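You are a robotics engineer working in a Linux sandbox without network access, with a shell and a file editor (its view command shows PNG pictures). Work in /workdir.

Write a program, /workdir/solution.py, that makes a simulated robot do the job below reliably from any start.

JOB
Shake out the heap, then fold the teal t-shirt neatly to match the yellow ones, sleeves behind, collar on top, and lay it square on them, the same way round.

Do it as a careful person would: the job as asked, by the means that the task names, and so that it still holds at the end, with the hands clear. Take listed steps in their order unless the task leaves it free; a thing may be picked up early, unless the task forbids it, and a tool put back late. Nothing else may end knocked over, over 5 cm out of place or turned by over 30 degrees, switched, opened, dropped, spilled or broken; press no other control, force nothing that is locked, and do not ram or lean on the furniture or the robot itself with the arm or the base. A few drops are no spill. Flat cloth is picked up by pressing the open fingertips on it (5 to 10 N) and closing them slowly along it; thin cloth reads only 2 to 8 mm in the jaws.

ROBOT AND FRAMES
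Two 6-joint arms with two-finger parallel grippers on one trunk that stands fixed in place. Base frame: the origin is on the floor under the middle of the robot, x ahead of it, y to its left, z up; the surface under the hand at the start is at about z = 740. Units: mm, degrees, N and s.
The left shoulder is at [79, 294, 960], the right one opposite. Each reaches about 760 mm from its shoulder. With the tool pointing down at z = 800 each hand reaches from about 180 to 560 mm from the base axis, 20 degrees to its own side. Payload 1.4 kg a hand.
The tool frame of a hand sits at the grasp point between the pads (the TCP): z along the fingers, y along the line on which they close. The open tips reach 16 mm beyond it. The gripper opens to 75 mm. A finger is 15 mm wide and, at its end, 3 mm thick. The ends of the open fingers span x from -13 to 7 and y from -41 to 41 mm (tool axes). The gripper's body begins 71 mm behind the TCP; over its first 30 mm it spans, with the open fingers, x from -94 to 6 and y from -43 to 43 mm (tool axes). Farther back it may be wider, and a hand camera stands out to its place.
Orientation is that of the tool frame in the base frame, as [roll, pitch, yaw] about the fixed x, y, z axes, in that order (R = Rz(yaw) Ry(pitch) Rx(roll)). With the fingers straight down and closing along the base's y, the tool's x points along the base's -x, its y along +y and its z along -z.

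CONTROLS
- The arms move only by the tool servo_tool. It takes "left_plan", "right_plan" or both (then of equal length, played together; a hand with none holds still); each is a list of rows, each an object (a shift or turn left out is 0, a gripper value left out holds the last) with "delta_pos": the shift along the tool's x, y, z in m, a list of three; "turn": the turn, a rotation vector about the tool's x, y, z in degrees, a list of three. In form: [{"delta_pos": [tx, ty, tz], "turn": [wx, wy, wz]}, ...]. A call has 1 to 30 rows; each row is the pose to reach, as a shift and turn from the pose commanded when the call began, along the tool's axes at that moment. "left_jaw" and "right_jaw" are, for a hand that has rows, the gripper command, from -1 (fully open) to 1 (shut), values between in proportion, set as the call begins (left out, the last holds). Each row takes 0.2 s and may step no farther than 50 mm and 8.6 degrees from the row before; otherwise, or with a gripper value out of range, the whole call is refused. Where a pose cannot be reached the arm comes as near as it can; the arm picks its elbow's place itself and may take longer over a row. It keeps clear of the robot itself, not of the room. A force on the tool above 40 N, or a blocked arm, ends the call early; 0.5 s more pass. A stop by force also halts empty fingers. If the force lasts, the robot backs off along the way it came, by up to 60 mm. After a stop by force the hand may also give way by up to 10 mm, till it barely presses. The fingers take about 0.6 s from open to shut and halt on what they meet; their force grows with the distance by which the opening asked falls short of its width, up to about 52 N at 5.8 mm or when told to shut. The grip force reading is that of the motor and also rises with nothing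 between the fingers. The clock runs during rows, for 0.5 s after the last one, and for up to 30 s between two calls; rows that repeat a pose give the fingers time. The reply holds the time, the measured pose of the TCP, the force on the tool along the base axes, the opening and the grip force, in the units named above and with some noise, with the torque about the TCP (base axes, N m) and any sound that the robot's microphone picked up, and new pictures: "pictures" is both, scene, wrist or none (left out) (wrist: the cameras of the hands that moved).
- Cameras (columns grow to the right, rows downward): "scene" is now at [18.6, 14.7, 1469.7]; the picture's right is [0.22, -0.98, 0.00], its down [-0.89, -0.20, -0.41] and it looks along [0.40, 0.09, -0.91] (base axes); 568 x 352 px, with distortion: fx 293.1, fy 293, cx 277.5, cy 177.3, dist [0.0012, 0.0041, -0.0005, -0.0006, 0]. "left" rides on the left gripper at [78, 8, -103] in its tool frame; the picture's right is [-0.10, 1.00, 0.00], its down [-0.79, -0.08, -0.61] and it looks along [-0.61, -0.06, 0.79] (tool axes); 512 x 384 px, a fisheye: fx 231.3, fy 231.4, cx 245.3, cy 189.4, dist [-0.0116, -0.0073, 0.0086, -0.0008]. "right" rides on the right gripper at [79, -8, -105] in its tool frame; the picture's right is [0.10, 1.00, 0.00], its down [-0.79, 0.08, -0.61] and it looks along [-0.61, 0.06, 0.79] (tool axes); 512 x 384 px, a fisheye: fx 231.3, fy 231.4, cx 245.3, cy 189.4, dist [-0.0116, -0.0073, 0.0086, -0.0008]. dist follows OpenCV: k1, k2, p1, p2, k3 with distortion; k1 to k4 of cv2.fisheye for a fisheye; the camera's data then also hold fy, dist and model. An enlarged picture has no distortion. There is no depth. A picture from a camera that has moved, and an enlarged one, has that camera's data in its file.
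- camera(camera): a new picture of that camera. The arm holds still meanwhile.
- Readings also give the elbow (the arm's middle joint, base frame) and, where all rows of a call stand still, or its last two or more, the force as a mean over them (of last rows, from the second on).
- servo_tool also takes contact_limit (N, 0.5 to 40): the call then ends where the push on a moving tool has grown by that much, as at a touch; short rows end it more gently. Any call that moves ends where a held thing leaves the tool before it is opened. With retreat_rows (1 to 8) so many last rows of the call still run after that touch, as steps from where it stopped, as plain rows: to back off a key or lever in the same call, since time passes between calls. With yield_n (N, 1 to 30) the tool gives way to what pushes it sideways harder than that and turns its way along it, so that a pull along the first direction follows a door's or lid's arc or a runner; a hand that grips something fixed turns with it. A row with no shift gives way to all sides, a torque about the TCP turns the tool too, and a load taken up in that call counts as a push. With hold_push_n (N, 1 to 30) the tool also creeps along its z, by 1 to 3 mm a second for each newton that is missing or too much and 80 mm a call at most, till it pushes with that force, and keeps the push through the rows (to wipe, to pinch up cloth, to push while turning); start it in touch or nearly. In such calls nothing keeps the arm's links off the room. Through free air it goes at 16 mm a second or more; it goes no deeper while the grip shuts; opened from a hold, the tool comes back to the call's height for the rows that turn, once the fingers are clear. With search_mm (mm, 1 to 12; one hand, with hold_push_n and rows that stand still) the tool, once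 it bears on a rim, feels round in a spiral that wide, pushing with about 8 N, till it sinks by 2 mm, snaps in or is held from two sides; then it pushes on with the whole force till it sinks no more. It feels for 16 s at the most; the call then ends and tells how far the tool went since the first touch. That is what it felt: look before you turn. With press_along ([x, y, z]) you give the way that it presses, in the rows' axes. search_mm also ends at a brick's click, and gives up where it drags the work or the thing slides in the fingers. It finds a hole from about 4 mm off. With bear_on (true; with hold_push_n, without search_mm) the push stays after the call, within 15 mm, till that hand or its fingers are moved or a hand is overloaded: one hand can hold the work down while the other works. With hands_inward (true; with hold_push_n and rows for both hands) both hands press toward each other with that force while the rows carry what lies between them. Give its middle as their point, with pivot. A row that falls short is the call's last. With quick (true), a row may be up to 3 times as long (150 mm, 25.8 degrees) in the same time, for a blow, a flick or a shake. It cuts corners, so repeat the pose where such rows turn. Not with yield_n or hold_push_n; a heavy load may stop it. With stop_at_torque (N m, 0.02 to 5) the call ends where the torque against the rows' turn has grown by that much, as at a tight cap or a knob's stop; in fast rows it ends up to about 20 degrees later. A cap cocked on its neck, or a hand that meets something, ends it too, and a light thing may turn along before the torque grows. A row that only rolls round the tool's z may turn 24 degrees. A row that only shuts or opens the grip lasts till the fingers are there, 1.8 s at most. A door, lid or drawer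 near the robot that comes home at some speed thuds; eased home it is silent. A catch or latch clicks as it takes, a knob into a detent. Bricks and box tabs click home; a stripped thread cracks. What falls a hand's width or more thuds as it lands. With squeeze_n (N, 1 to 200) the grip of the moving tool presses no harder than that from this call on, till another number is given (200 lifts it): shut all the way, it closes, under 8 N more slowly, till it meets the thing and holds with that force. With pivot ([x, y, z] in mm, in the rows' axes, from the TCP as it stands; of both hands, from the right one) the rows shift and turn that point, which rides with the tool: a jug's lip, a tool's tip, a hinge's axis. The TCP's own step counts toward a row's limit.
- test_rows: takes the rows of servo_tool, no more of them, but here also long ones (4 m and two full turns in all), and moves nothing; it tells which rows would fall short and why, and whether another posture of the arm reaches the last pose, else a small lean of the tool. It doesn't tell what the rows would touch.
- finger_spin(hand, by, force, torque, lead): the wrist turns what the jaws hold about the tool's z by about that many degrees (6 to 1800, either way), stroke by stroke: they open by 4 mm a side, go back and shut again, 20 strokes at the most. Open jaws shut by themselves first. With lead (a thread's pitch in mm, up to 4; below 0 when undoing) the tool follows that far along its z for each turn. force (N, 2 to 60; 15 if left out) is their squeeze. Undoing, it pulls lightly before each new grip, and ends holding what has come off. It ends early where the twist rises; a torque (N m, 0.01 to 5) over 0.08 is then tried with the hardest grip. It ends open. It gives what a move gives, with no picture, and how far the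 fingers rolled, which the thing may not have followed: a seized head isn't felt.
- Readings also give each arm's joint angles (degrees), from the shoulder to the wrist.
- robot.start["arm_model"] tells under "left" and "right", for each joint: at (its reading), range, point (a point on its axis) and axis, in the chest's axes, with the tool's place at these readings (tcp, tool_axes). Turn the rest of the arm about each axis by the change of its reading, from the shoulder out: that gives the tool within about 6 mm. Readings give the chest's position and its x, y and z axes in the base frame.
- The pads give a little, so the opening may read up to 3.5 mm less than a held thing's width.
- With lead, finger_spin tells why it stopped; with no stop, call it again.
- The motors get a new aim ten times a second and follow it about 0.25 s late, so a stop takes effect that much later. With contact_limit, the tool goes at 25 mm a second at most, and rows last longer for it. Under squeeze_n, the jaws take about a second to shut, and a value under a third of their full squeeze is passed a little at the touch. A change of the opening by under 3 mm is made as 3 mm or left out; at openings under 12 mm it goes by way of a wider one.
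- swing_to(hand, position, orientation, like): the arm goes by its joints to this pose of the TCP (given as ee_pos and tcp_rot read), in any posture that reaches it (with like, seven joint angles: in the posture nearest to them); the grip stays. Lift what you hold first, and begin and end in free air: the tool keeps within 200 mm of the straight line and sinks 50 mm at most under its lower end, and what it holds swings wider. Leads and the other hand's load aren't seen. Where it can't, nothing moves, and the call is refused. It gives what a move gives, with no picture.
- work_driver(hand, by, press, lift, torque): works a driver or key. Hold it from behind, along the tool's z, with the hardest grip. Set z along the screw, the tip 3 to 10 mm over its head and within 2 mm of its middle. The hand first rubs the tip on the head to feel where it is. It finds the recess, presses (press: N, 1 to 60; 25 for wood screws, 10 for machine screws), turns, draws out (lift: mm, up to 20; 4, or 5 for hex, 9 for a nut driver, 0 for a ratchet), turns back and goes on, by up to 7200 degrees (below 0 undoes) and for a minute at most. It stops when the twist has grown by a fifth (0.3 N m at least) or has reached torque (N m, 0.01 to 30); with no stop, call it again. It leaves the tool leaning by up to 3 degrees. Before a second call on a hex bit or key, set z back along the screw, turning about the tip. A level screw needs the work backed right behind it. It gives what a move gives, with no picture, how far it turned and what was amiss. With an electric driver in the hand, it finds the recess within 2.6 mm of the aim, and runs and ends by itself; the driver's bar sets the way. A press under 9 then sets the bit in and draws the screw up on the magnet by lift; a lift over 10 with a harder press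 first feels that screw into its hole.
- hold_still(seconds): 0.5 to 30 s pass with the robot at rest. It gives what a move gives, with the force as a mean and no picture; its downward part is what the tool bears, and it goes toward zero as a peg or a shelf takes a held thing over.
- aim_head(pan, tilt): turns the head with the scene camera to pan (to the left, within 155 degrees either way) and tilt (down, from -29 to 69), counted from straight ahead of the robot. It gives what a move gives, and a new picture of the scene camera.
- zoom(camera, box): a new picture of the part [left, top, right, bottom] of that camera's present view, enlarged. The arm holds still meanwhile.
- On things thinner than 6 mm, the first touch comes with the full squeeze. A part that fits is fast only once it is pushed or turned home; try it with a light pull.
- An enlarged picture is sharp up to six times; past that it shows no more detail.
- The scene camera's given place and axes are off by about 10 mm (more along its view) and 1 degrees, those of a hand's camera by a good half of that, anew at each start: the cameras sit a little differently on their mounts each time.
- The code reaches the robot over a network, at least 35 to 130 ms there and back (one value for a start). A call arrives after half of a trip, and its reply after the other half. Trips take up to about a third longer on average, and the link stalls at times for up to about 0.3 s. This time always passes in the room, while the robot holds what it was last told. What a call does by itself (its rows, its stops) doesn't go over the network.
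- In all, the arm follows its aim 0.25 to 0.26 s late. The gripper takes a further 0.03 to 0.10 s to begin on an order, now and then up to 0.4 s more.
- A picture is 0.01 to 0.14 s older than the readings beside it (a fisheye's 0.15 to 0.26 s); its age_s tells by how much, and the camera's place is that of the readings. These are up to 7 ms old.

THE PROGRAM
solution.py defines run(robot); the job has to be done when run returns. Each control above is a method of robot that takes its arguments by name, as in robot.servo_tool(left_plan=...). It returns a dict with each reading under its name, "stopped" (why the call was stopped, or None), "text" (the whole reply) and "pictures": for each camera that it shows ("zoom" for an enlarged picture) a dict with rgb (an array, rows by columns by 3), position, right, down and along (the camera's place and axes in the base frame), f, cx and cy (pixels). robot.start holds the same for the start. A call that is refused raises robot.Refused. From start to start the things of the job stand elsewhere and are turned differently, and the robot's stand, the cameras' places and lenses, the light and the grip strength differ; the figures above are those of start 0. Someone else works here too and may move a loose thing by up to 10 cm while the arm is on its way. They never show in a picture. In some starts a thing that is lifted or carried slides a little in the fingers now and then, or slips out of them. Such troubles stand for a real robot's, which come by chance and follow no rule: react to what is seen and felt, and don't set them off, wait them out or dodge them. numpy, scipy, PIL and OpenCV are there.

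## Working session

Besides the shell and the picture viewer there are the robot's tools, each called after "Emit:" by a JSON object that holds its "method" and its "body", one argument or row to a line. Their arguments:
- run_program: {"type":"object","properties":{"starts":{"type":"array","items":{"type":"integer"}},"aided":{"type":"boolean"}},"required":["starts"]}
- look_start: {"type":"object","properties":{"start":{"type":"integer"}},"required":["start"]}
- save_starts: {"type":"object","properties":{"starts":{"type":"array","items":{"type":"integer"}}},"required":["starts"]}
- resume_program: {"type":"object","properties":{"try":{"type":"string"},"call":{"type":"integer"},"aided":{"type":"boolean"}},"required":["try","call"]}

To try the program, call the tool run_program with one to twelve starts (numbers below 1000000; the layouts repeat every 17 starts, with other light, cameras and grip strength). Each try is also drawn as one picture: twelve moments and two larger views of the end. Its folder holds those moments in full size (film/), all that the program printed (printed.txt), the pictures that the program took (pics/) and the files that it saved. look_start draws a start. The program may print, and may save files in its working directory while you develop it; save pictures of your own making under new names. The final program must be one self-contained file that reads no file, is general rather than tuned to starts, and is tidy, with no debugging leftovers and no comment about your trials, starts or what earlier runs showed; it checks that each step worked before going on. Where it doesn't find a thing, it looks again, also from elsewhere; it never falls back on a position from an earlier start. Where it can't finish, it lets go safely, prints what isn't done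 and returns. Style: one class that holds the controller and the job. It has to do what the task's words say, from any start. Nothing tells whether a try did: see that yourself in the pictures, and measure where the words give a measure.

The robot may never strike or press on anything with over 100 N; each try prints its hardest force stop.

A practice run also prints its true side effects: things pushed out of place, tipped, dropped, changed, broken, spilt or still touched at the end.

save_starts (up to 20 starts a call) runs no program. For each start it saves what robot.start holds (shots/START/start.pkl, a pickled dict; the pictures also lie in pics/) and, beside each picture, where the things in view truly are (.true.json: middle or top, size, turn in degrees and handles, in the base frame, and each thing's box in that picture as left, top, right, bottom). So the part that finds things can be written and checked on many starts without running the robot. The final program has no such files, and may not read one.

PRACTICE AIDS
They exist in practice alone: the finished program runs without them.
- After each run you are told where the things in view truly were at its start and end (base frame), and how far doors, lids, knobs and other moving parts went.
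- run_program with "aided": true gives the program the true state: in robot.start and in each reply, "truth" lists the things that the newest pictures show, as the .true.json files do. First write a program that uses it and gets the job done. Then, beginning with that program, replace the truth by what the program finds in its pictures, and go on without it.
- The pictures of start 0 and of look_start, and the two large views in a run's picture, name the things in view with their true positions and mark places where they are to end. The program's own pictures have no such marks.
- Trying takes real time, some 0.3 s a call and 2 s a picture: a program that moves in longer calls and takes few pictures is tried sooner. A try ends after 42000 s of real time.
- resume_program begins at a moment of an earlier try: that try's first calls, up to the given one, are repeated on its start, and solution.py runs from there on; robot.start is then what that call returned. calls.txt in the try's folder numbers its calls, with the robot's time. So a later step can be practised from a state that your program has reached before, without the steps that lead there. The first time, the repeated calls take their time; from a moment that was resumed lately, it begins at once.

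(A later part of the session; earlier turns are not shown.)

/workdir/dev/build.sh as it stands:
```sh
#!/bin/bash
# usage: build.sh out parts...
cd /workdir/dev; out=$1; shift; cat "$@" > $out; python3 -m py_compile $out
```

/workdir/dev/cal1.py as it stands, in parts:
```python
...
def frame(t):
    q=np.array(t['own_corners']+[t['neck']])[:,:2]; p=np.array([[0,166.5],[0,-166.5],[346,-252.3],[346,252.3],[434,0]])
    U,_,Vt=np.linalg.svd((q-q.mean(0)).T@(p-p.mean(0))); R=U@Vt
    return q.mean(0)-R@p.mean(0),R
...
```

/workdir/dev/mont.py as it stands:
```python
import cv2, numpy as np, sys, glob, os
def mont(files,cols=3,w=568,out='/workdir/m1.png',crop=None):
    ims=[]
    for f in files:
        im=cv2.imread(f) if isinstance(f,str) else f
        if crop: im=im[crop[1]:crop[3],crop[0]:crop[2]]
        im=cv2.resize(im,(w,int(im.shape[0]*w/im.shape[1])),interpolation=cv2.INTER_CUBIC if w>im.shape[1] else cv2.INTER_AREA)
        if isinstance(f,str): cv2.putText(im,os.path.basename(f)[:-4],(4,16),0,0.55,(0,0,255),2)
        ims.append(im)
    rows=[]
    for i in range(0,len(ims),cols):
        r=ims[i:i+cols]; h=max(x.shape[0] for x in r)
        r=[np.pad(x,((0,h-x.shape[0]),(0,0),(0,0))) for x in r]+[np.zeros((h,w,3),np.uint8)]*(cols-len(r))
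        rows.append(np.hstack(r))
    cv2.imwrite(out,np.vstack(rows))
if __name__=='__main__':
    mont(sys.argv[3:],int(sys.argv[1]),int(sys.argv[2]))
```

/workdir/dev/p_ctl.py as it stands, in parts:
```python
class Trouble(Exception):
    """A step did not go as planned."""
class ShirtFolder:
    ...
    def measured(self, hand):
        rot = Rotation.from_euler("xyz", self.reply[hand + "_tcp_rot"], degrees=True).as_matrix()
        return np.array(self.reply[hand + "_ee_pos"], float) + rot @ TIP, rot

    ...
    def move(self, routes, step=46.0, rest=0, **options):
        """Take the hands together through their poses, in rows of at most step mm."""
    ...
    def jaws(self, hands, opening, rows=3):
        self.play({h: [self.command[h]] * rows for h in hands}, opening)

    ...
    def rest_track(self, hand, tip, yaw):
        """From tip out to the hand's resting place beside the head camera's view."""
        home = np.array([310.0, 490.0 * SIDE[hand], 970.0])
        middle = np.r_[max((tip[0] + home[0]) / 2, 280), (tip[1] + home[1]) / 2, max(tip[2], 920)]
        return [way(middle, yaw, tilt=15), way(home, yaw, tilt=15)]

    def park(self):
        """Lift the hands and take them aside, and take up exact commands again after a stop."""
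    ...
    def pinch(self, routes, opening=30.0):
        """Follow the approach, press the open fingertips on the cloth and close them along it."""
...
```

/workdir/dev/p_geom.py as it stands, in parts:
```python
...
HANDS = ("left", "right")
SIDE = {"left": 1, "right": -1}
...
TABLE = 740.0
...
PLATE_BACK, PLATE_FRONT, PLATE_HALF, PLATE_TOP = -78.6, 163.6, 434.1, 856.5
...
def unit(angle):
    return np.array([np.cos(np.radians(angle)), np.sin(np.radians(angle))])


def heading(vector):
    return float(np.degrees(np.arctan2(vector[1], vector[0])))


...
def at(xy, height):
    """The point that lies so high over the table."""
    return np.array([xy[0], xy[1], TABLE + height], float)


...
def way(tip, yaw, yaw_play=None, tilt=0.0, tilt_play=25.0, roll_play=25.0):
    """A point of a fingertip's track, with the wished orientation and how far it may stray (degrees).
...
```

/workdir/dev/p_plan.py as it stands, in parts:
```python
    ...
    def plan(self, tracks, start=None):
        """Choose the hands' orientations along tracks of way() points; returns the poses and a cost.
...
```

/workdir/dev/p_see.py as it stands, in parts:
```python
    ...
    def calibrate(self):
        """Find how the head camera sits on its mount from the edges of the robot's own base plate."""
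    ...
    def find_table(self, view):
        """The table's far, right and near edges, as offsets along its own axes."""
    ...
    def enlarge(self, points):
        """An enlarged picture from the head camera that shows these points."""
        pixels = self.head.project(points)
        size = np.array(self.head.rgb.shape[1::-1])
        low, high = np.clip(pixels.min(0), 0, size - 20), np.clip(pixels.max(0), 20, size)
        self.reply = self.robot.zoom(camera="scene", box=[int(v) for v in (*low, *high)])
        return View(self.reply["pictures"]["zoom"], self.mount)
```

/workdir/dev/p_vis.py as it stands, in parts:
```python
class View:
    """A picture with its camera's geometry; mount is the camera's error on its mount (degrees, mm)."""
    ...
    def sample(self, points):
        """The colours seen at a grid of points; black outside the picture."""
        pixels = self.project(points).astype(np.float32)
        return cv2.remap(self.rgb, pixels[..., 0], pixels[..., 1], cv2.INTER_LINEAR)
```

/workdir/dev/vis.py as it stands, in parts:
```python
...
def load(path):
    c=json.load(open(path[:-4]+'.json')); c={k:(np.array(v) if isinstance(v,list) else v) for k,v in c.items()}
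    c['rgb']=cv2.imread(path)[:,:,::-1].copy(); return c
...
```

View /workdir/m1.png

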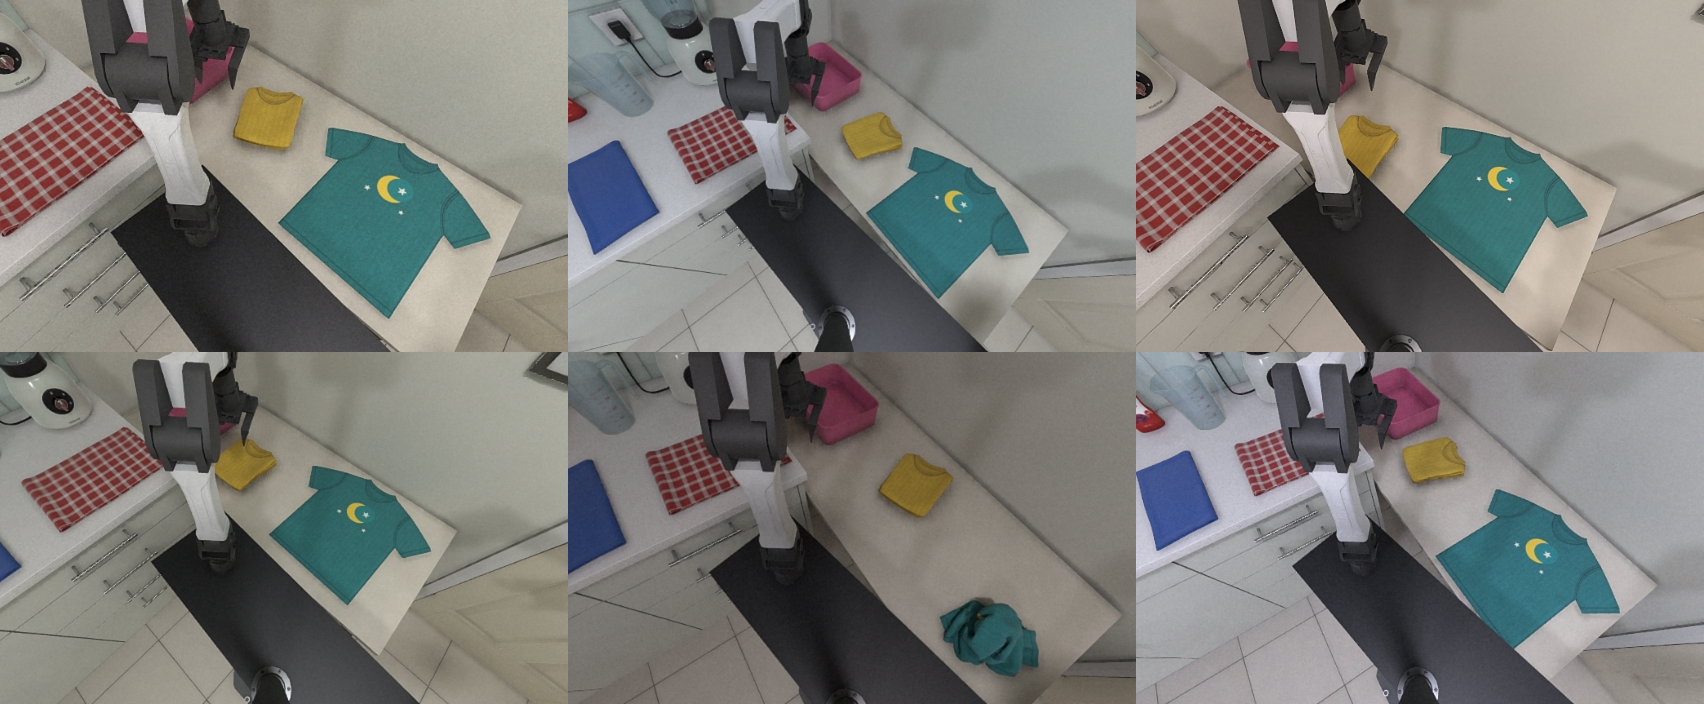

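```bash
cd /workdir/dev; cat > p_shape.py <<'E'


# The t-shirt's pattern (mm): u runs from the hem to the collar, v across it.
HALF_PATTERN = np.array([[0, 166.5], [262.6, 166.6], [247.8, 203.9], [336.7, 259.9], [348.1, 250.5], [400.2, 159.1],
                         [437.5, 66.2], [449, 54.3], [437.9, 36.8], [432.6, 0]])
PATTERN = np.vstack([HALF_PATTERN, HALF_PATTERN[-2::-1] * [1, -1]])
LENGTH, MIDDLE = 430.0, np.array([215.0, 0.0])
CELL = 1.5
MAP_X, MAP_Y = np.arange(100, 820, CELL), np.arange(-480, 800, CELL)
MAP = np.stack(np.meshgrid(MAP_X, MAP_Y, indexing="ij"), -1)


def axes_of(angle):
    return np.stack([unit(angle), unit(angle + 90)], 1)


def to_base(pose, points):
    """Pattern coordinates to the base frame; pose is x and y of the pattern's middle and its heading."""
    return (np.asarray(points, float) - MIDDLE) @ axes_of(pose[2]).T + pose[:2]


def to_pattern(pose, points):
    return (np.asarray(points, float) - pose[:2]) @ axes_of(pose[2]) + MIDDLE


def outside(polygon, points):
    """How far points lie outside a clockwise polygon; below zero inside."""
    edges = np.roll(polygon, -1, 0) - polygon
    offsets = points[:, None] - polygon
    share = np.clip((offsets * edges).sum(-1) / (edges * edges).sum(-1), 0, 1)
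    distance = np.linalg.norm(offsets - share[..., None] * edges, axis=-1).min(1)
    above = offsets[..., 1] > 0
    cross = edges[:, 0] * offsets[..., 1] - edges[:, 1] * offsets[..., 0]
    crossings = (above != np.roll(above, -1, 1)) & ((cross > 0) == above)
    return np.where(crossings.sum(1) % 2, -distance, distance)


def largest(mask):
    count, labels, stats, _ = cv2.connectedComponentsWithStats(mask.astype(np.uint8))
    return labels == 1 + stats[1:, cv2.CC_STAT_AREA].argmax() if count > 1 else np.zeros(mask.shape, bool)


def teal(rgb):
    colour = cv2.GaussianBlur(rgb.astype(np.float32), (0, 0), 0.7) + 4
    return ((colour[..., 1] + colour[..., 2]) / 2 - colour[..., 0]) / colour.mean(-1) > 0.35


def yellow(rgb):
    red, green, blue = np.moveaxis(cv2.GaussianBlur(rgb.astype(np.float32), (0, 0), 0.7) + 4, -1, 0)
    return (green > 1.7 * blue) & (red > green) & (red < 1.7 * green) & (red > 40)
E
cat > p_see2.py <<'E'

    def top_view(self, low, high, height=2.0):
        """The table between two corners as seen from above, on the map's grid, and which cells are hidden."""
        view = self.enlarge([at((x, y), height) for x in (low[0], high[0]) for y in (low[1], high[1])])
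        points = np.dstack([MAP, np.full(MAP.shape[:2], TABLE + height)])
        rgb = view.sample(points)
        share = (PLATE_TOP - TABLE - height) / (view.position[2] - TABLE - height)
        over = MAP + (view.position[:2] - MAP) * share
        hidden = (over[..., 0] < PLATE_FRONT + 3) & (np.abs(over[..., 1]) < PLATE_HALF + 3) | (rgb.max(-1) == 0)
        return rgb, hidden

    def see_cloth(self, height=2.0):
        """The teal cloth from above: its colours, its cells and the points of its visible outline."""
        points = np.dstack([MAP, np.full(MAP.shape[:2], TABLE)])
        self.reply = self.robot.camera(camera="scene")
        self.head = View(self.reply["pictures"]["scene"], self.mount)
        on_table = np.abs(MAP @ self.table_axes[:, 0] - self.table_far + 300) < 305
        rough = largest(teal(self.head.sample(points)) & on_table)
        if rough.sum() * CELL**2 < 4000:
            raise Trouble("the teal t-shirt is not in view")
        rgb, hidden = self.top_view(MAP[rough].min(0) - 25, MAP[rough].max(0) + 25, height)
        cells = teal(rgb) & on_table
        cells = ndimage.binary_fill_holes(largest(cells | yellow(rgb) & ndimage.binary_fill_holes(rough)))
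        rim = max(cv2.findContours(cells.astype(np.uint8), cv2.RETR_EXTERNAL, cv2.CHAIN_APPROX_NONE)[0], key=len)[::3, 0, ::-1]
        rim = rim[~ndimage.binary_dilation(hidden, iterations=4)[tuple(rim.T)]]
        return rgb, cells, MAP[tuple(rim.T)]

    @staticmethod
    def fit_shirt(rim, pose, folds):
        """Fit the pattern, less its folded sides, to an outline.

        folds maps a side (1 or -1) to the crease's distance from the axis at the hem and at the shoulder.
        Returns the pose, the folds and how far each point of the outline lies outside the shape.
        """
        def misfit(values):
            points = to_pattern(values[:3], rim)
            gaps = outside(PATTERN, points)
            for side, (hem, shoulder) in zip(folds, values[3:].reshape(-1, 2)):
                gaps = np.maximum(gaps, side * points[:, 1] - hem - (shoulder - hem) * points[:, 0] / LENGTH)
            return np.r_[gaps, 0.1 * (values[3:] - first[3:])]

        values = first = np.concatenate([pose, *folds.values()])
        for scale in (12.0, 2.5):
            fit = least_squares(misfit, values, loss="cauchy", f_scale=scale, x_scale=[3, 3] + [1] + [3] * 2 * len(folds))
            values = fit.x
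        return values[:3], dict(zip(folds, values[3:].reshape(-1, 2))), fit.fun[:len(rim)]

    def find_flat(self, cells, rim):
        """The pose of the spread shirt, and how far its outline strays from the pattern."""
        centre = MAP[cells].mean(0)
        poses = [np.r_[centre - 18 * unit(a), a] for a in np.arange(-180, 180, 10.0)]
        poses.sort(key=lambda pose: np.abs(outside(PATTERN, to_pattern(pose, rim[::4]))).mean())
        fits = [self.fit_shirt(rim, pose, {}) for pose in poses[:3]]
        pose, _, gaps = min(fits, key=lambda fit: np.abs(fit[2]).mean())
        return pose, gaps
E
cat > x_dbg.py <<'E'

    # ---- development only
    def log(self, tag, hands=()):
        o = '%s t=%.1f real=%.0f' % (tag, self.reply['time'], time.time() - T0)
        for h in hands:
            p, R = self.measured(h)
            o += ' | %s p=%s d=%s F=%s w=%.1f' % (h[0], np.round(p).astype(int), np.round(p - self.command[h][0]).astype(int),
                np.round(self.reply[h + '_ft_force']).astype(int), self.reply[h + '_width'])
        note(o)

    def snap(self, tag, rgb, pose=None, folds={}, marks=()):
        im = np.ascontiguousarray(rgb[..., ::-1])
        px = lambda p: np.round(((np.asarray(p) - MAP[0, 0]) / CELL)[..., ::-1] * 8).astype(np.int32)
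        if pose is not None:
            cv2.polylines(im, [px(to_base(pose, PATTERN))], True, (0, 0, 255), 1, cv2.LINE_AA, 3)
            for s, (a, b) in folds.items():
                cv2.polylines(im, [px(to_base(pose, [[0, s * a], [LENGTH, s * b]]))], False, (255, 0, 255), 1, cv2.LINE_AA, 3)
        for m in marks:
            cv2.circle(im, tuple(int(v) for v in px(m[:2])), 20, (0, 255, 255), 1, cv2.LINE_AA, 3)
        im = np.ascontiguousarray(im[::-1, ::-1])
        self.count = getattr(self, 'count', 0) + 1
        cv2.imwrite('top%02d_%s.jpg' % (self.count, tag), im)

    def peek(self, tag):
        self.reply = self.robot.zoom(camera='scene', box=[120, 50, 450, 290])
        self.count = getattr(self, 'count', 0) + 1
        cv2.imwrite('top%02d_%s.jpg' % (self.count, tag), self.reply['pictures']['zoom']['rgb'][..., ::-1])

    def truth(self):
        for t in self.reply.get('truth', []):
            if 'teal' in t['name']:
                note('  truth %s' % {k: t[k] for k in t if k not in ('name', 'corners')})


import time
T0 = time.time()
np.set_printoptions(suppress=True, precision=1, linewidth=200)


def note(*a):
    with open('log.txt', 'a') as f:
        print(*a, file=f)


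def ang(R):
    a = Rotation.from_matrix(R @ np.diag([-1, 1, -1.])).as_euler('ZYX', degrees=True)
    return '%d/%d/%d' % (round(a[0]), round(-a[1]), round(a[2]))
E
python3 - <<'E'
import pickle,glob
T={}
for f in glob.glob('/workdir/shots/*/start.pkl'):
    s=int(f.split('/')[-2]); d=pickle.load(open(f,'rb')); T[s]=d['left_ee_pos'][:2]+d['right_ee_pos'][:2]
print(sorted(T))
open('/workdir/dev/x_ids.py','w').write('\nIDS=%r\ndef start_id(robot):\n    q=np.r_[robot.start["left_ee_pos"][:2],robot.start["right_ee_pos"][:2]]\n    return min(IDS,key=lambda s:np.abs(q-IDS[s]).sum())\n'%T)
E
cat > v3.py <<'E'
exec(''.join(open(f).read() for f in ['p_geom.py','p_shape.py','p_vis.py','p_ctl.py','nl.py','p_plan.py','nl.py','p_see.py','p_see2.py','x_dbg.py']))
import pickle,time
from cal1 import frame
for s in [0,1,2,3,5,7,9,10,12,13,15,16]:
    D=pickle.load(open(f'../runs/007_start{s}/data.pkl','rb'))
    class Rb:
        start=D['start']; it=iter([3,1,0])
        def aim_head(self,**k): return D['views'][next(self.it)]
        def camera(self,**k): return D['views'][4]
        def zoom(self,**k): return D['views'][5]
    c=ShirtFolder(Rb()); v=c.calibrate(); c.find_table(v); t=time.time()
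    rgb,cells,rim=c.see_cloth(); pose,g=c.find_flat(cells,rim)
    o,R=frame(D['start']['truth'][0]); tp=np.r_[o+R@MIDDLE,heading(R[:,0])]
    print(s,pose,pose-tp,np.abs(g).mean().round(2),g.min().round(1),g.max().round(1),len(g),round(cells.sum()*CELL**2),round(time.time()-t,2))
E
python3 v3.py
```

```text
[0, 1, 2, 3, 4, 5, 6, 7, 8, 9, 10, 11, 12, 13, 14, 15, 16, 17, 18, 19, 33, 50, 67, 84, 101, 118, 135, 1000, 1001, 4242, 5002, 20003, 31337, 77777, 123456, 500000, 999999]
0 [444.8  76.8   3.1] [ 0.6  0.9 -0.1] 3.28 -8.5 0.9 355 154444 0.23
1 [393.7 131.7   5.7] [-1.8  0.7  0.2] 2.0 -5.7 1.2 283 153965 0.19
2 [432.3 -41.8 -14.1] [-0.4 -1.  -0.3] 2.55 -6.1 0.8 337 155657 0.19
3 [409.2   5.3 -12.7] [-2.1 -0.9 -0.3] 2.12 -5.6 0.3 315 155052 0.19
5 [406.8  78.6  -8.6] [-3.7 -1.8 -0.5] 2.67 -8.3 1.7 311 154348 0.19
7 [463.3 157.    1.4] [ 0.3  1.3 -0. ] 2.69 -5.7 -0.4 357 155473 0.2
9 [434.6 -38.5  -7.4] [-0.3 -1.6  0.1] 2.6 -5.4 -0.4 354 155614 0.19
10 [416.4  -7.1 -13.3] [-3.3 -1.  -0.4] 2.36 -6.1 1.3 318 155074 0.19
12 [449.7 137.8  14.4] [0.7 0.3 0. ] 2.11 -4.1 -0.1 351 156452 0.18
13 [412.3 107.2   8.1] [-3.6  0.9  0.6] 2.74 -8.1 1.6 326 154850 0.2
15 [449.   22.6  -7.3] [ 1.5 -2.5 -0.1] 3.02 -7.8 0.2 355 154865 0.21
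16 [ 494.9  -87.4 -112.6] [ 186.1   69.3 -122.2] 33.61 -134.0 23.0 139 30049 0.26
```

```bash
cd /workdir/dev; python3 - <<'E'
s=open('p_see2.py').read()
s=s.replace("cells = ndimage.binary_fill_holes(largest(cells | yellow(rgb) & ndimage.binary_fill_holes(rough)))","cells = ndimage.binary_dilation(ndimage.binary_fill_holes(largest(cells)), np.ones((3, 3)))")
open('p_see2.py','w').write(s)
E
cat > p_op.py <<'E'

    def plan_grip(self, tracks, start=None):
        """Plan to reach the first point of each track, follow the track and draw back."""
        whole = {}
        for hand, track in tracks.items():
            (first, yaw, _), (last, last_yaw, _) = track[0], track[-1]
            over = np.r_[max(first[0], 215), first[1], first[2] + 100]
            middle = (self.command[hand][0] + over) / 2
            middle[0], middle[2] = max(middle[0], 260), max(middle[2], 900)
            clear = np.r_[max(last[0], 215), last[1], last[2] + 70]
            whole[hand] = [way(middle, yaw, tilt=10), way(over, yaw), *track, way(clear, last_yaw),
                           *self.rest_track(hand, clear, last_yaw)]
        return self.plan(whole, start)

    def handle(self, tracks, opening=30.0, step=30.0, peeks=(), release=45.0):
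        """Pinch the cloth at the first point of each track, lead it along, let go and park."""
        poses, cost = self.plan_grip(tracks)
        note('plan', round(cost), {h: [ang(r) for p, r in poses[h][2:-3]] for h in poses})
        self.pinch({h: p[:3] for h, p in poses.items()}, opening)
        self.log('shut', poses)
        first = 3
        for k in peeks:
            self.move({h: p[first:k + 3] for h, p in poses.items()}, step=step)
            first = k + 3
            self.log('at%d' % k, poses)
            self.peek('peek')
        if first < len(next(iter(poses.values()))) - 3:
            self.move({h: p[first:-3] for h, p in poses.items()}, step=step)
        self.log('end', poses)
        self.jaws(poses, release, rows=2)
        self.move({h: p[-3:] for h, p in poses.items()})
        self.log('parked')
E
cat > x_e4.py <<'E'

    def look(self, tag, pose=None, folds={}):
        rgb, cells, rim = self.see_cloth()
        if pose is None:
            pose, gaps = self.find_flat(cells, rim)
        else:
            pose, folds, gaps = self.fit_shirt(rim, pose, folds)
        note('LOOK', tag, pose, folds, 'gaps', np.abs(gaps).mean().round(1), gaps.min().round(), gaps.max().round(), 'area', round(cells.sum() * CELL**2))
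        self.truth()
        self.snap(tag, rgb, pose, folds)
        return pose, folds

    def turn(self, pose, goal, grips, height, bulge=0, n=6):
        tracks = {}
        for hand, uv in grips.items():
            track = []
            for s in np.linspace(0, 1, n + 1):
                p = pose + (goal - pose) * s
                q = to_base(p, MIDDLE + (np.array(uv) - MIDDLE) * (1 + 0.02 * (s > 0)))
                h = 0 if s == 0 else 5 if s == 1 else height
                track.append(way(at(q, h), p[2], roll_play=1 if s in (0, 1) else 20))
            tracks[hand] = track
        self.handle(tracks, peeks=(3,))

    def fold_side(self, pose, side, arc, us=(30, 395), width=(90, 95), peeks=()):
        tracks = {}
        for hand, u, w, stretch in (('right', us[0], width[0], -6), ('left', us[1], width[1], 6)):
            track = [way(at(to_base(pose, (u, side * w)), 0), pose[2], 6, roll_play=1)]
            for v, z in arc:
                track.append(way(at(to_base(pose, (u + stretch, side * (w + v))), z), pose[2], 10, roll_play=25 if z > 10 else 3))
            tracks[hand] = track
        self.handle(tracks, peeks=peeks)

    def half(self, pose, arc, u=215, w=120, peeks=(), opening=30):
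        tracks = {}
        for hand in HANDS:
            track = [way(at(to_base(pose, (u, SIDE[hand] * w)), 0), pose[2] + 90, 5, roll_play=1)]
            for du, z in arc:
                track.append(way(at(to_base(pose, (u + du, SIDE[hand] * (w + 4))), z), pose[2] + 90, 10, roll_play=25 if z > 10 else 3))
            tracks[hand] = track
        self.handle(tracks, peeks=peeks, opening=opening)

    def job(self):
        sid = start_id(self.robot)
        self.park()
        self.head = self.calibrate()
        self.find_table(self.head)
        pose, _ = self.look('start')
        arc = [(-15, 60), (-55, 130), (-115, 190), (-70, 150), (0, 85), (45, 35), (70, 3)]
        if sid in (0, 3, 9, 15):
            goal = np.array([400, 30, 70.])
            self.turn(pose, goal, {'left': (375, 150), 'right': (45, -125)}, {0: 12, 3: 50, 9: 100, 15: 25}[sid])
            pose, _ = self.look('turned', goal)
            self.fold_side(pose, -1, arc, peeks=(3, 5))
            pose[:2] -= 0 * unit(pose[2] + 90)
            pose, folds = self.look('fold1', pose, {-1: (90, 95)})
        else:
            arc = {2: [(0, 80), (20, 160), (60, 240), (20, 180), (-30, 100), (-60, 40), (-80, 3)],
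                   10: [(0, 80), (0, 160), (0, 250), (0, 200), (-10, 140), (-50, 70), (-100, 3)]}[sid]
            self.half(pose, arc, peeks=(3, 5))
            self.look('half', pose)


def run(robot):
    c = ShirtFolder(robot)
    try:
        c.job()
    except Trouble as e:
        note('TROUBLE', e)
        c.peek('trouble')
E
python3 - <<'E'
s=open('/workdir/dev/x_dbg.py').read()
a,b=s.split('\n\nimport time\n')
open('/workdir/dev/x_dbg.py','w').write(a)
open('/workdir/dev/x_top.py','w').write('\n\nimport time\n'+b)
E
cat > mk.sh <<'E'
#!/bin/bash
cd /workdir/dev; ./build.sh /workdir/solution.py p_geom.py p_shape.py x_top.py x_ids.py p_vis.py p_ctl.py nl.py p_plan.py nl.py p_see.py p_see2.py p_op.py x_dbg.py "$@"
E
chmod +x mk.sh; ./mk.sh x_e4.py; grep -n "def approach_track" -A7 p_ctl.py | head -3
```

```text
94:    def approach_track(self, hand, spot, yaw, yaw_play, height=0.0):
95-        """From where the hand is down onto a spot, the fingertips level; the last point is the touch."""
96-        over = at((max(spot[0], 215), spot[1]), height + 100)
```

Emit:
{"method": "run_program", "body": {
  "starts": [0,3,9,15,2,10],
  "aided": true
}}

```text
start 0: the program ran to its end; ended at 60 s after 28 calls; force stops 0; side effects: none; picture: runs/008_start0/film.png
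truly, at the start (base frame, mm): teal t-shirt middle [461.0, 77.0, 742.0], its own corners (two of the hem, then the upper outer ends) [[220.0, 230.0, 742.0], [239.0, -102.0, 742.0], [589.0, -169.0, 743.0], [561.0, 335.0, 743.0]], the middle of its top edge [663.0, 88.0, 742.0], 100% lying open; folded yellow t-shirt middle [441.0, 492.0, 771.0], turned -57.0 degrees; folded yellow t-shirt middle [448.0, 497.0, 750.0], turned -60.0 degrees
truly, at the end (base frame, mm): teal t-shirt middle [435.0, 44.0, 746.0], its own corners (two of the hem, then the upper outer ends) [[244.0, -125.0, 742.0], [409.0, -180.0, 742.0], [483.0, 137.0, 741.0], [270.0, 212.0, 742.0]], the middle of its top edge [529.0, 214.0, 742.0], 78% lying open; folded yellow t-shirt middle [441.0, 492.0, 771.0], turned -57.0 degrees; folded yellow t-shirt middle [448.0, 497.0, 750.0], turned -60.0 degrees; tea towel middle [-61.0, 650.0, 913.0], its own corners [[116.0, 552.0, 911.0], [113.0, 556.0, 913.0], [107.0, 555.0, 914.0], [102.0, 554.0, 916.0]], 27% lying open

start 3: the program ran to its end; ended at 40 s after 20 calls; force stops 0; side effects: tee is still touched; picture: runs/008_start3/film.png
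truly, at the start (base frame, mm): teal t-shirt middle [427.0, 3.0, 742.0], its own corners (two of the hem, then the upper outer ends) [[237.0, 215.0, 742.0], [165.0, -110.0, 742.0], [485.0, -268.0, 743.0], [594.0, 224.0, 743.0]], the middle of its top edge [625.0, -41.0, 742.0], 100% lying open; folded yellow t-shirt middle [530.0, 452.0, 771.0], turned -88.0 degrees; folded yellow t-shirt middle [542.0, 461.0, 750.0], turned -91.0 degrees
truly, at the end (base frame, mm): teal t-shirt middle [400.0, 36.0, 747.0], its own corners (two of the hem, then the upper outer ends) [[187.0, -92.0, 742.0], [440.0, -205.0, 742.0], [627.0, 11.0, 741.0], [357.0, 248.0, 743.0]], the middle of its top edge [452.0, 211.0, 742.0], 77% lying open; folded yellow t-shirt middle [530.0, 452.0, 771.0], turned -88.0 degrees; folded yellow t-shirt middle [542.0, 461.0, 750.0], turned -91.0 degrees
truly, parts that move: blender speed dial turns from 0 (shut) to 120 (open) degrees: 0 at the start, 0 to 0 on the way, 0 at the end

start 9: the program ran to its end; ended at 41 s after 20 calls; force stops 0; side effects: none; picture: runs/008_start9/film.png
truly, at the start (base frame, mm): teal t-shirt middle [451.0, -39.0, 742.0], its own corners (two of the hem, then the upper outer ends) [[243.0, 156.0, 742.0], [200.0, -174.0, 742.0], [532.0, -304.0, 743.0], [598.0, 196.0, 743.0]], the middle of its top edge [652.0, -65.0, 742.0], 100% lying open; folded yellow t-shirt middle [499.0, 355.0, 771.0], turned -112.0 degrees; folded yellow t-shirt middle [508.0, 354.0, 750.0], turned -115.0 degrees
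truly, at the end (base frame, mm): teal t-shirt middle [397.0, 41.0, 748.0], its own corners (two of the hem, then the upper outer ends) [[227.0, -30.0, 742.0], [445.0, -191.0, 742.0], [580.0, -39.0, 742.0], [372.0, 239.0, 741.0]], the middle of its top edge [461.0, 196.0, 742.0], 62% lying open; folded yellow t-shirt middle [499.0, 357.0, 769.0], turned -112.0 degrees; folded yellow t-shirt middle [508.0, 356.0, 750.0], turned -114.0 degrees
truly, parts that move: blender speed dial turns from 0 (shut) to 120 (open) degrees: 0 at the start, 0 to 0 on the way, 0 at the end

start 15: the program ran to its end; ended at 23 s after 10 calls; force stops 0; side effects: tee is still touched; picture: runs/008_start15/film.png
truly, at the start (base frame, mm): teal t-shirt middle [464.0, 23.0, 742.0], its own corners (two of the hem, then the upper outer ends) [[255.0, 218.0, 742.0], [213.0, -113.0, 742.0], [546.0, -242.0, 743.0], [609.0, 259.0, 743.0]], the middle of its top edge [665.0, -3.0, 742.0], 100% lying open; folded yellow t-shirt middle [525.0, 418.0, 771.0], turned -89.0 degrees; folded yellow t-shirt middle [537.0, 426.0, 750.0], turned -91.0 degrees
truly, at the end (base frame, mm): teal t-shirt middle [474.0, 30.0, 742.0], its own corners (two of the hem, then the upper outer ends) [[274.0, 225.0, 742.0], [220.0, -98.0, 743.0], [546.0, -231.0, 743.0], [639.0, 238.0, 745.0]], the middle of its top edge [671.0, 3.0, 742.0], 100% lying open; folded yellow t-shirt middle [525.0, 418.0, 771.0], turned -89.0 degrees; folded yellow t-shirt middle [537.0, 426.0, 750.0], turned -91.0 degrees
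truly, parts that move: blender speed dial turns from 0 (shut) to 120 (open) degrees: 0 at the start, 0 to 0 on the way, 0 at the end

start 2: the program ran to its end; ended at 34 s after 18 calls; force stops 0; side effects: none; picture: runs/008_start2/film.png
truly, at the start (base frame, mm): teal t-shirt middle [449.0, -44.0, 742.0], its own corners (two of the hem, then the upper outer ends) [[263.0, 172.0, 742.0], [184.0, -151.0, 742.0], [500.0, -317.0, 743.0], [620.0, 173.0, 743.0]], the middle of its top edge [646.0, -93.0, 742.0], 100% lying open; folded yellow t-shirt middle [455.0, 437.0, 771.0], turned -103.0 degrees; folded yellow t-shirt middle [466.0, 438.0, 750.0], turned -106.0 degrees
truly, at the end (base frame, mm): teal t-shirt middle [422.0, -41.0, 751.0], its own corners (two of the hem, then the upper outer ends) [[530.0, 88.0, 741.0], [413.0, -193.0, 742.0], [373.0, -205.0, 741.0], [468.0, 126.0, 741.0]], the middle of its top edge [519.0, -75.0, 742.0], 43% lying open; folded yellow t-shirt middle [455.0, 437.0, 771.0], turned -103.0 degrees; tea towel middle [154.0, 703.0, 913.0], its own corners [[286.0, 550.0, 911.0], [286.0, 555.0, 913.0], [279.0, 555.0, 914.0], [274.0, 557.0, 916.0]], 27% lying open; folded yellow t-shirt middle [466.0, 438.0, 750.0], turned -106.0 degrees

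start 10: the program ran to its end; ended at 34 s after 18 calls; force stops 0; side effects: none; picture: runs/008_start10/film.png
truly, at the start (base frame, mm): teal t-shirt middle [436.0, -10.0, 742.0], its own corners (two of the hem, then the upper outer ends) [[247.0, 204.0, 742.0], [173.0, -121.0, 742.0], [491.0, -281.0, 743.0], [604.0, 211.0, 743.0]], the middle of its top edge [633.0, -55.0, 742.0], 100% lying open; folded yellow t-shirt middle [529.0, 467.0, 771.0], turned -120.0 degrees; folded yellow t-shirt middle [539.0, 465.0, 750.0], turned -122.0 degrees
truly, at the end (base frame, mm): teal t-shirt middle [384.0, 0.0, 758.0], its own corners (two of the hem, then the upper outer ends) [[415.0, 130.0, 741.0], [370.0, -158.0, 741.0], [346.0, -173.0, 741.0], [431.0, 174.0, 741.0]], the middle of its top edge [438.0, -30.0, 742.0], 33% lying open; tea towel middle [154.0, 720.0, 913.0], its own corners [[291.0, 571.0, 911.0], [290.0, 576.0, 913.0], [283.0, 576.0, 914.0], [279.0, 578.0, 916.0]], 27% lying open; folded yellow t-shirt middle [529.0, 467.0, 771.0], turned -120.0 degrees; folded yellow t-shirt middle [539.0, 465.0, 750.0], turned -122.0 degrees
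```

```bash
cd /workdir; for s in 0 3 9 15 2 10; do echo "== $s"; grep -v truth runs/008_start$s/log.txt | cut -c1-230; done; cat > dev/show.py <<'E'
import sys,glob,cv2,numpy as np
sys.path.insert(0,'/workdir/dev')
from mont import mont
# usage: show.py run starts(comma) pattern cols width
run,starts,pat,cols,w=sys.argv[1:6]
ims=[]
for s in starts.split(','):
    fs=sorted(set(sum([glob.glob(f'/workdir/runs/{int(run):03d}_start{s}/top{p}.jpg') for p in pat.split(',')],[])))
    for f in fs:
        im=cv2.imread(f)
        if im.shape[1]>800:
            col=im.max((0,2))>0; row=im.max((1,2))>0
            ys=np.nonzero(row)[0]; xs=np.nonzero(col)[0]
            cx=(xs[0]+xs[-1])//2; x0=int(np.clip(cx-240,0,im.shape[1]-480))
            im=im[40:460,x0:x0+480]
        im=cv2.resize(im,(int(w),int(w)*im.shape[0]//im.shape[1]),interpolation=cv2.INTER_AREA if im.shape[1]>int(w) else cv2.INTER_CUBIC)
        cv2.putText(im,s+' '+f.split('/')[-1][3:-4],(4,16),0,0.55,(0,0,255),2); ims.append(im)
mont(ims,int(cols),int(w))
E
python3 dev/show.py 8 0,3,9,2,10 '0[2-9]*' 5 380
```

```text
== 0
LOOK start [443.   75.7   3.2] {} gaps 1.0 -2.0 1.0 area 158614
plan 3 {'left': ['3/15/0', '14/10/0', '25/5/0', '37/5/0', '48/5/0', '59/5/0', '70/5/0'], 'right': ['3/0/0', '14/0/0', '25/0/0', '37/0/0', '48/0/0', '59/0/0', '70/0/0']}
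shut t=22.9 real=220 | l p=[604 232 745] d=[ 8 -5 30] F=[-15   1   8] w=3.0 | r p=[282 -52 743] d=[ 2  6 14] F=[-3 -2  8] w=3.5
at3 t=25.0 real=284 | l p=[452 268 746] d=[-10  -5  -6] F=[ 7 -1 -1] w=2.8 | r p=[ 359 -148  757] d=[1 5 5] F=[-6 -2  2] w=3.5
end t=27.0 real=334 | l p=[311 232 745] d=[-1 -3  0] F=[ 3 -1 -1] w=2.8 | r p=[ 460 -171  751] d=[0 6 6] F=[-8 -1  2] w=3.5
parked t=36.1 real=413
LOOK turned [382.4  32.1  70.4] {} gaps 5.8 -20.0 4.0 area 149846
plan 15 {'right': ['70/0/0', '70/0/0', '70/0/0', '70/0/0', '70/0/0', '70/0/0', '70/0/0', '70/0/0'], 'left': ['70/0/0', '70/0/0', '70/0/0', '70/0/0', '70/0/0', '70/0/0', '70/0/-10', '70/5/-10']}
shut t=48.1 real=544 | r p=[ 415 -170  742] d=[ 6  3 15] F=[0 0 6] w=2.5 | l p=[543 165 742] d=[ 8 -3 23] F=[-2  1  6] w=4.2
at3 t=50.6 real=578 | r p=[ 299 -136  926] d=[ 4  4 -4] F=[3 2 0] w=2.5 | l p=[431 210 925] d=[ 6 -5 -5] F=[ 7 -2  3] w=4.0
at5 t=52.8 real=597 | r p=[ 399 -178  827] d=[-4  0  2] F=[-6 -2  0] w=2.5 | l p=[533 175 829] d=[-1 -1  4] F=[-12   2  -1] w=4.0
end t=54.5 real=623 | r p=[ 464 -200  748] d=[-5  1  5] F=[-8 -2  2] w=2.5 | l p=[600 147 752] d=[ 0 -5  9] F=[-14   3   2] w=4.0
parked t=59.4 real=654
LOOK fold1 [466.7   7.7  71.9] {-1: array([ 73.4, 117. ])} gaps 3.3 -16.0 5.0 area 118314
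== 3
LOOK start [410.8   5.9 -12.4] {} gaps 0.5 -2.0 2.0 area 158526
plan 9 {'left': ['-2/20/0', '11/15/0', '25/10/0', '39/5/0', '53/5/0', '66/5/0', '80/5/0'], 'right': ['-32/-20/0', '-19/-10/0', '-5/-5/0', '9/0/0', '23/0/0', '36/0/0', '50/0/0']}
shut t=22.1 real=191 | l p=[617 110 747] d=[12 -8 35] F=[-6  1  8] w=3.4 | r p=[220 -65 744] d=[ 0  6 15] F=[-1 -2 10] w=3.1
at3 t=24.7 real=237 | l p=[466 229 780] d=[ -8  -2 -10] F=[ 8 -2 -2] w=3.4 | r p=[ 311 -170  793] d=[-4  8  3] F=[-5  0  0] w=2.8
end t=26.9 real=276 | l p=[311 233 749] d=[-1 -2  4] F=[4 1 2] w=3.4 | r p=[ 457 -171  750] d=[-3  5  5] F=[-8  0  3] w=2.8
parked t=31.5 real=329
LOOK turned [424.1  37.   62.3] {} gaps 26.0 -78.0 11.0 area 117580
plan 41 {'right': ['62/0/0', '62/0/0', '62/0/0', '62/0/0', '62/0/0', '62/0/0', '62/0/0', '62/0/0'], 'left': ['52/25/0', '62/15/-10', '62/10/-10', '62/10/-10', '62/10/-10', '62/15/-10', '52/20/-20', '42/35/-10']}
TROUBLE the fingers closed on nothing
== 9
LOOK start [433.9 -37.9  -7.4] {} gaps 0.6 -2.0 2.0 area 159491
plan 8 {'left': ['-7/25/0', '5/20/0', '18/10/0', '31/5/0', '44/5/0', '57/5/0', '70/5/0'], 'right': ['-17/-10/0', '-5/-5/0', '8/0/0', '21/0/0', '34/0/0', '47/0/0', '60/0/0']}
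shut t=23.3 real=197 | l p=[632  78 757] d=[ 16 -14  47] F=[-2  0 10] w=2.6 | r p=[ 249 -135  743] d=[ 0  2 14] F=[-3 -2 12] w=3.5
at3 t=26.1 real=248 | l p=[471 209 832] d=[-6 -3 -8] F=[ 9 -2 -1] w=2.6 | r p=[ 335 -195  841] d=[0 8 1] F=[-5  0  0] w=2.9
end t=28.9 real=287 | l p=[313 229 752] d=[ 1 -7  7] F=[0 0 3] w=2.6 | r p=[ 451 -174  749] d=[-9  3  4] F=[-7 -3  2] w=1.9
parked t=33.3 real=330
LOOK turned [397.9  38.5  93.5] {} gaps 40.8 -114.0 27.0 area 91834
plan 8 {'right': ['93/5/0', '93/5/0', '93/5/0', '93/5/0', '93/5/0', '93/5/0', '93/10/0', '93/15/0'], 'left': ['93/0/0', '93/0/0', '93/0/0', '93/0/0', '93/0/0', '93/0/0', '93/0/0', '93/0/0']}
TROUBLE the fingers closed on nothing
== 15
LOOK start [447.6  24.1  -7.4] {} gaps 0.7 -2.0 1.0 area 158987
plan 7 {'left': ['3/25/0', '16/15/0', '28/10/0', '41/5/0', '54/5/0', '67/5/0', '80/5/0'], 'right': ['-17/-5/0', '-4/0/0', '8/0/0', '21/0/0', '34/0/0', '47/0/0', '60/0/0']}
TROUBLE the fingers closed on nothing
== 2
LOOK start [433.5 -40.7 -13.7] {} gaps 0.5 -2.0 2.0 area 159610
plan 20 {'left': ['76/0/0', '76/0/0', '76/0/-10', '76/0/-20', '76/0/-10', '76/0/0', '76/0/0', '76/0/0'], 'right': ['76/0/0', '76/0/0', '76/0/0', '76/0/-10', '76/0/0', '76/0/0', '76/0/0', '76/0/0']}
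shut t=22.9 real=206 | l p=[471  70 743] d=[ 6 -3 22] F=[-7  4  8] w=3.1 | r p=[ 410 -157  742] d=[ 2  0 15] F=[-4 -2  8] w=4.6
at3 t=25.7 real=266 | l p=[521  63 971] d=[ 0 -3 -9] F=[-1  0 -4] w=3.0 | r p=[ 462 -169  971] d=[ 0  7 -9] F=[-2  0 -3] w=4.4
at5 t=27.8 real=298 | l p=[433  87 843] d=[-1  0  3] F=[ 3 -1  1] w=2.9 | r p=[ 373 -155  833] d=[-2 -1 -7] F=[ 6  4 -1] w=4.4
end t=29.6 real=324 | l p=[387  98 751] d=[ 1 -1  8] F=[1 0 1] w=2.9 | r p=[ 330 -139  751] d=[4 3 8] F=[0 0 4] w=4.4
parked t=33.8 real=361
LOOK half [443.8 -51.4 -19.3] {} gaps 61.7 -139.0 55.0 area 63598
== 10
LOOK start [417.6  -6.7 -12.9] {} gaps 0.6 -2.0 1.0 area 158486
plan 19 {'left': ['77/0/0', '77/0/0', '77/0/0', '77/0/-10', '77/0/0', '77/0/0', '77/0/0', '77/0/0'], 'right': ['77/5/0', '77/5/0', '77/5/0', '77/10/0', '77/5/0', '77/5/0', '77/5/0', '77/5/0']}
shut t=23.1 real=232 | l p=[451 105 741] d=[ 2 -4 18] F=[-7  3  7] w=2.3 | r p=[ 399 -120  742] d=[ 8  1 16] F=[ 2 -1  8] w=3.9
at3 t=25.9 real=283 | l p=[446 112 978] d=[  1  -2 -12] F=[ 0  0 -3] w=2.1 | r p=[ 395 -125  981] d=[ 5  3 -9] F=[ 0  2 -3] w=3.9
at5 t=27.7 real=302 | l p=[430 116 879] d=[-6 -1 -1] F=[ 4 -2  2] w=2.1 | r p=[ 382 -125  888] d=[2 0 8] F=[ 1 -1  2] w=3.9
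end t=29.7 real=330 | l p=[341 138 743] d=[-7  2  0] F=[ 4 -2  1] w=2.0 | r p=[ 295 -102  748] d=[2 3 5] F=[0 0 2] w=3.9
parked t=34.0 real=366
LOOK half [398.6  -1.  -13.3] {} gaps 59.9 -166.0 33.0 area 48794
```

View /workdir/m1.png

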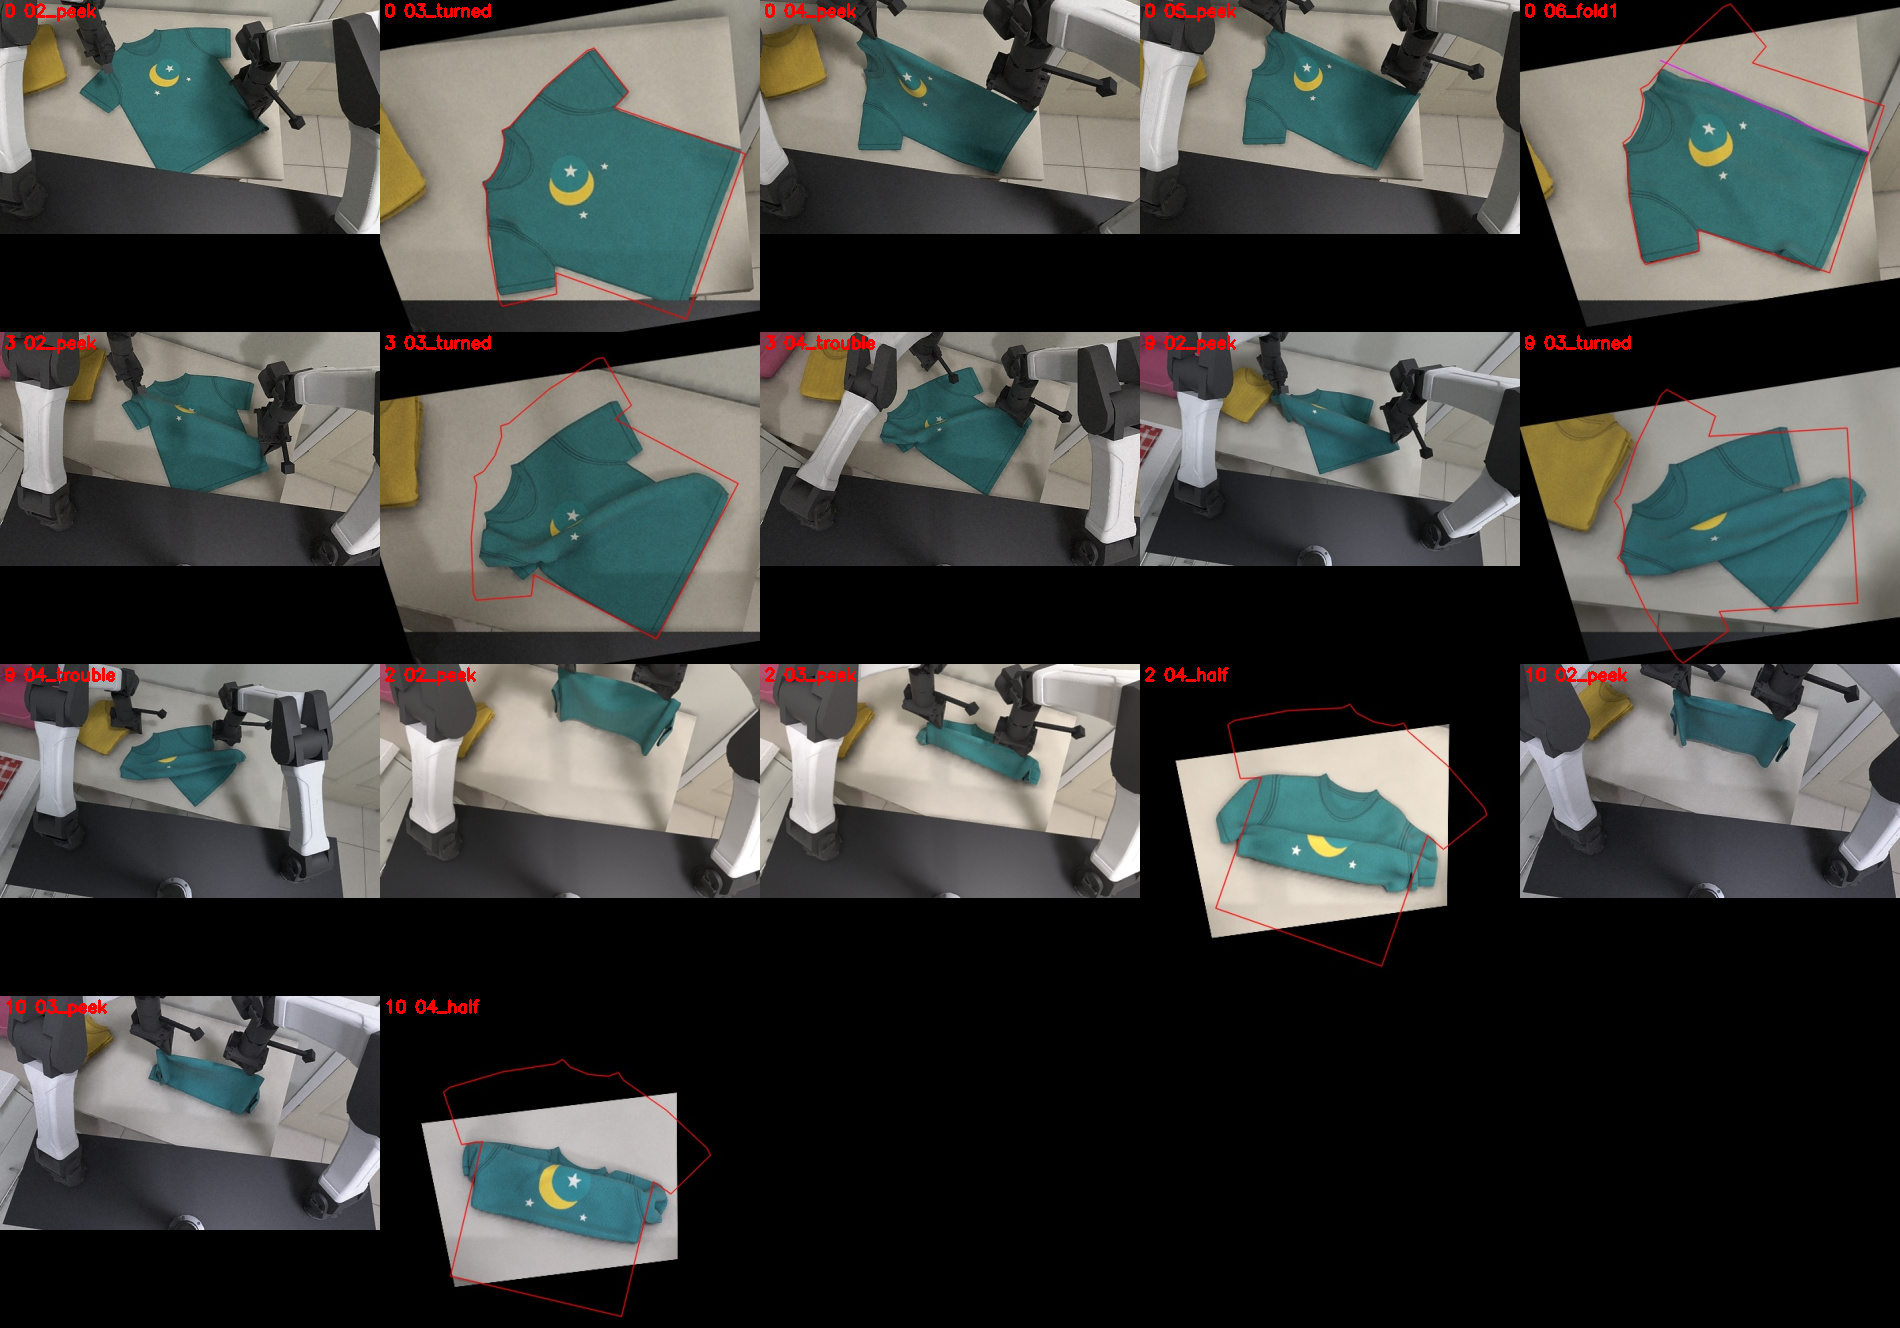

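```bash
cd /workdir; grep truth runs/008_start0/log.txt; tail -5 runs/008_start15/calls.txt | cut -c1-600; python3 dev/mont.py 2 900 runs/008_start0/top03_turned.jpg runs/008_start15/top02_trouble.jpg; ls runs/008_start15 runs/008_start15/film; cut -c1-150 runs/008_start0/calls.txt
```

```text
  truth {'centre': [461.0, 77.0, 742.0], 'top_z': 748.0, 'own_corners': [[220.0, 230.0, 742.0], [239.0, -102.0, 742.0], [589.0, -169.0, 743.0], [561.0, 335.0, 743.0]], 'lies_open': 1.0, 'neck': [663.0, 88.0, 742.0]}
  truth {'centre': [397.0, 50.0, 742.0], 'top_z': 755.0, 'own_corners': [[175.0, -113.0, 733.0], [475.0, -220.0, 742.0], [664.0, 71.0, 742.0], [210.0, 243.0, 741.0]], 'lies_open': 1.0, 'neck': [457.0, 240.0, 742.0]}
  truth {'centre': [435.0, 44.0, 746.0], 'top_z': 767.0, 'own_corners': [[244.0, -125.0, 742.0], [409.0, -180.0, 742.0], [483.0, 137.0, 741.0], [270.0, 212.0, 742.0]], 'lies_open': 0.78, 'neck': [529.0, 214.0, 742.0]}
6 10.0 s zoom
7 15.4 s servo_tool
8 16.6 s servo_tool
9 22.8 s servo_tool
10 22.9 s zoom
runs/008_start15:
calls.txt
film
film.png
log.txt
pics
printed.txt
solution.py
top01_start.jpg
top02_trouble.jpg

runs/008_start15/film:
00_0s.png
01_5s.png
02_5s.png
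03_7s.png
04_8s.png
05_8s.png
06_10s.png
07_10s.png
08_15s.png
09_23s.png
10_23s.png
11_23s.png
1 3.3 s servo_tool
2 5.0 s aim_head
3 7.1 s aim_head
4 8.6 s aim_head
5 10.2 s camera
6 10.5 s zoom
7 15.4 s servo_tool
8 16.7 s servo_tool
9 22.9 s servo_tool
10 25.0 s servo_tool
11 25.1 s zoom
12 27.0 s servo_tool
13 33.2 s servo_tool
14 36.1 s servo_tool
15 36.2 s camera
16 36.4 s zoom
17 40.9 s servo_tool
18 41.9 s servo_tool
19 48.1 s servo_tool
20 50.6 s servo_tool
21 50.7 s zoom
22 52.8 s servo_tool
23 52.9 s zoom
24 54.5 s servo_tool
25 56.2 s servo_tool
26 59.4 s servo_tool
27 59.6 s camera
28 59.7 s zoom
```

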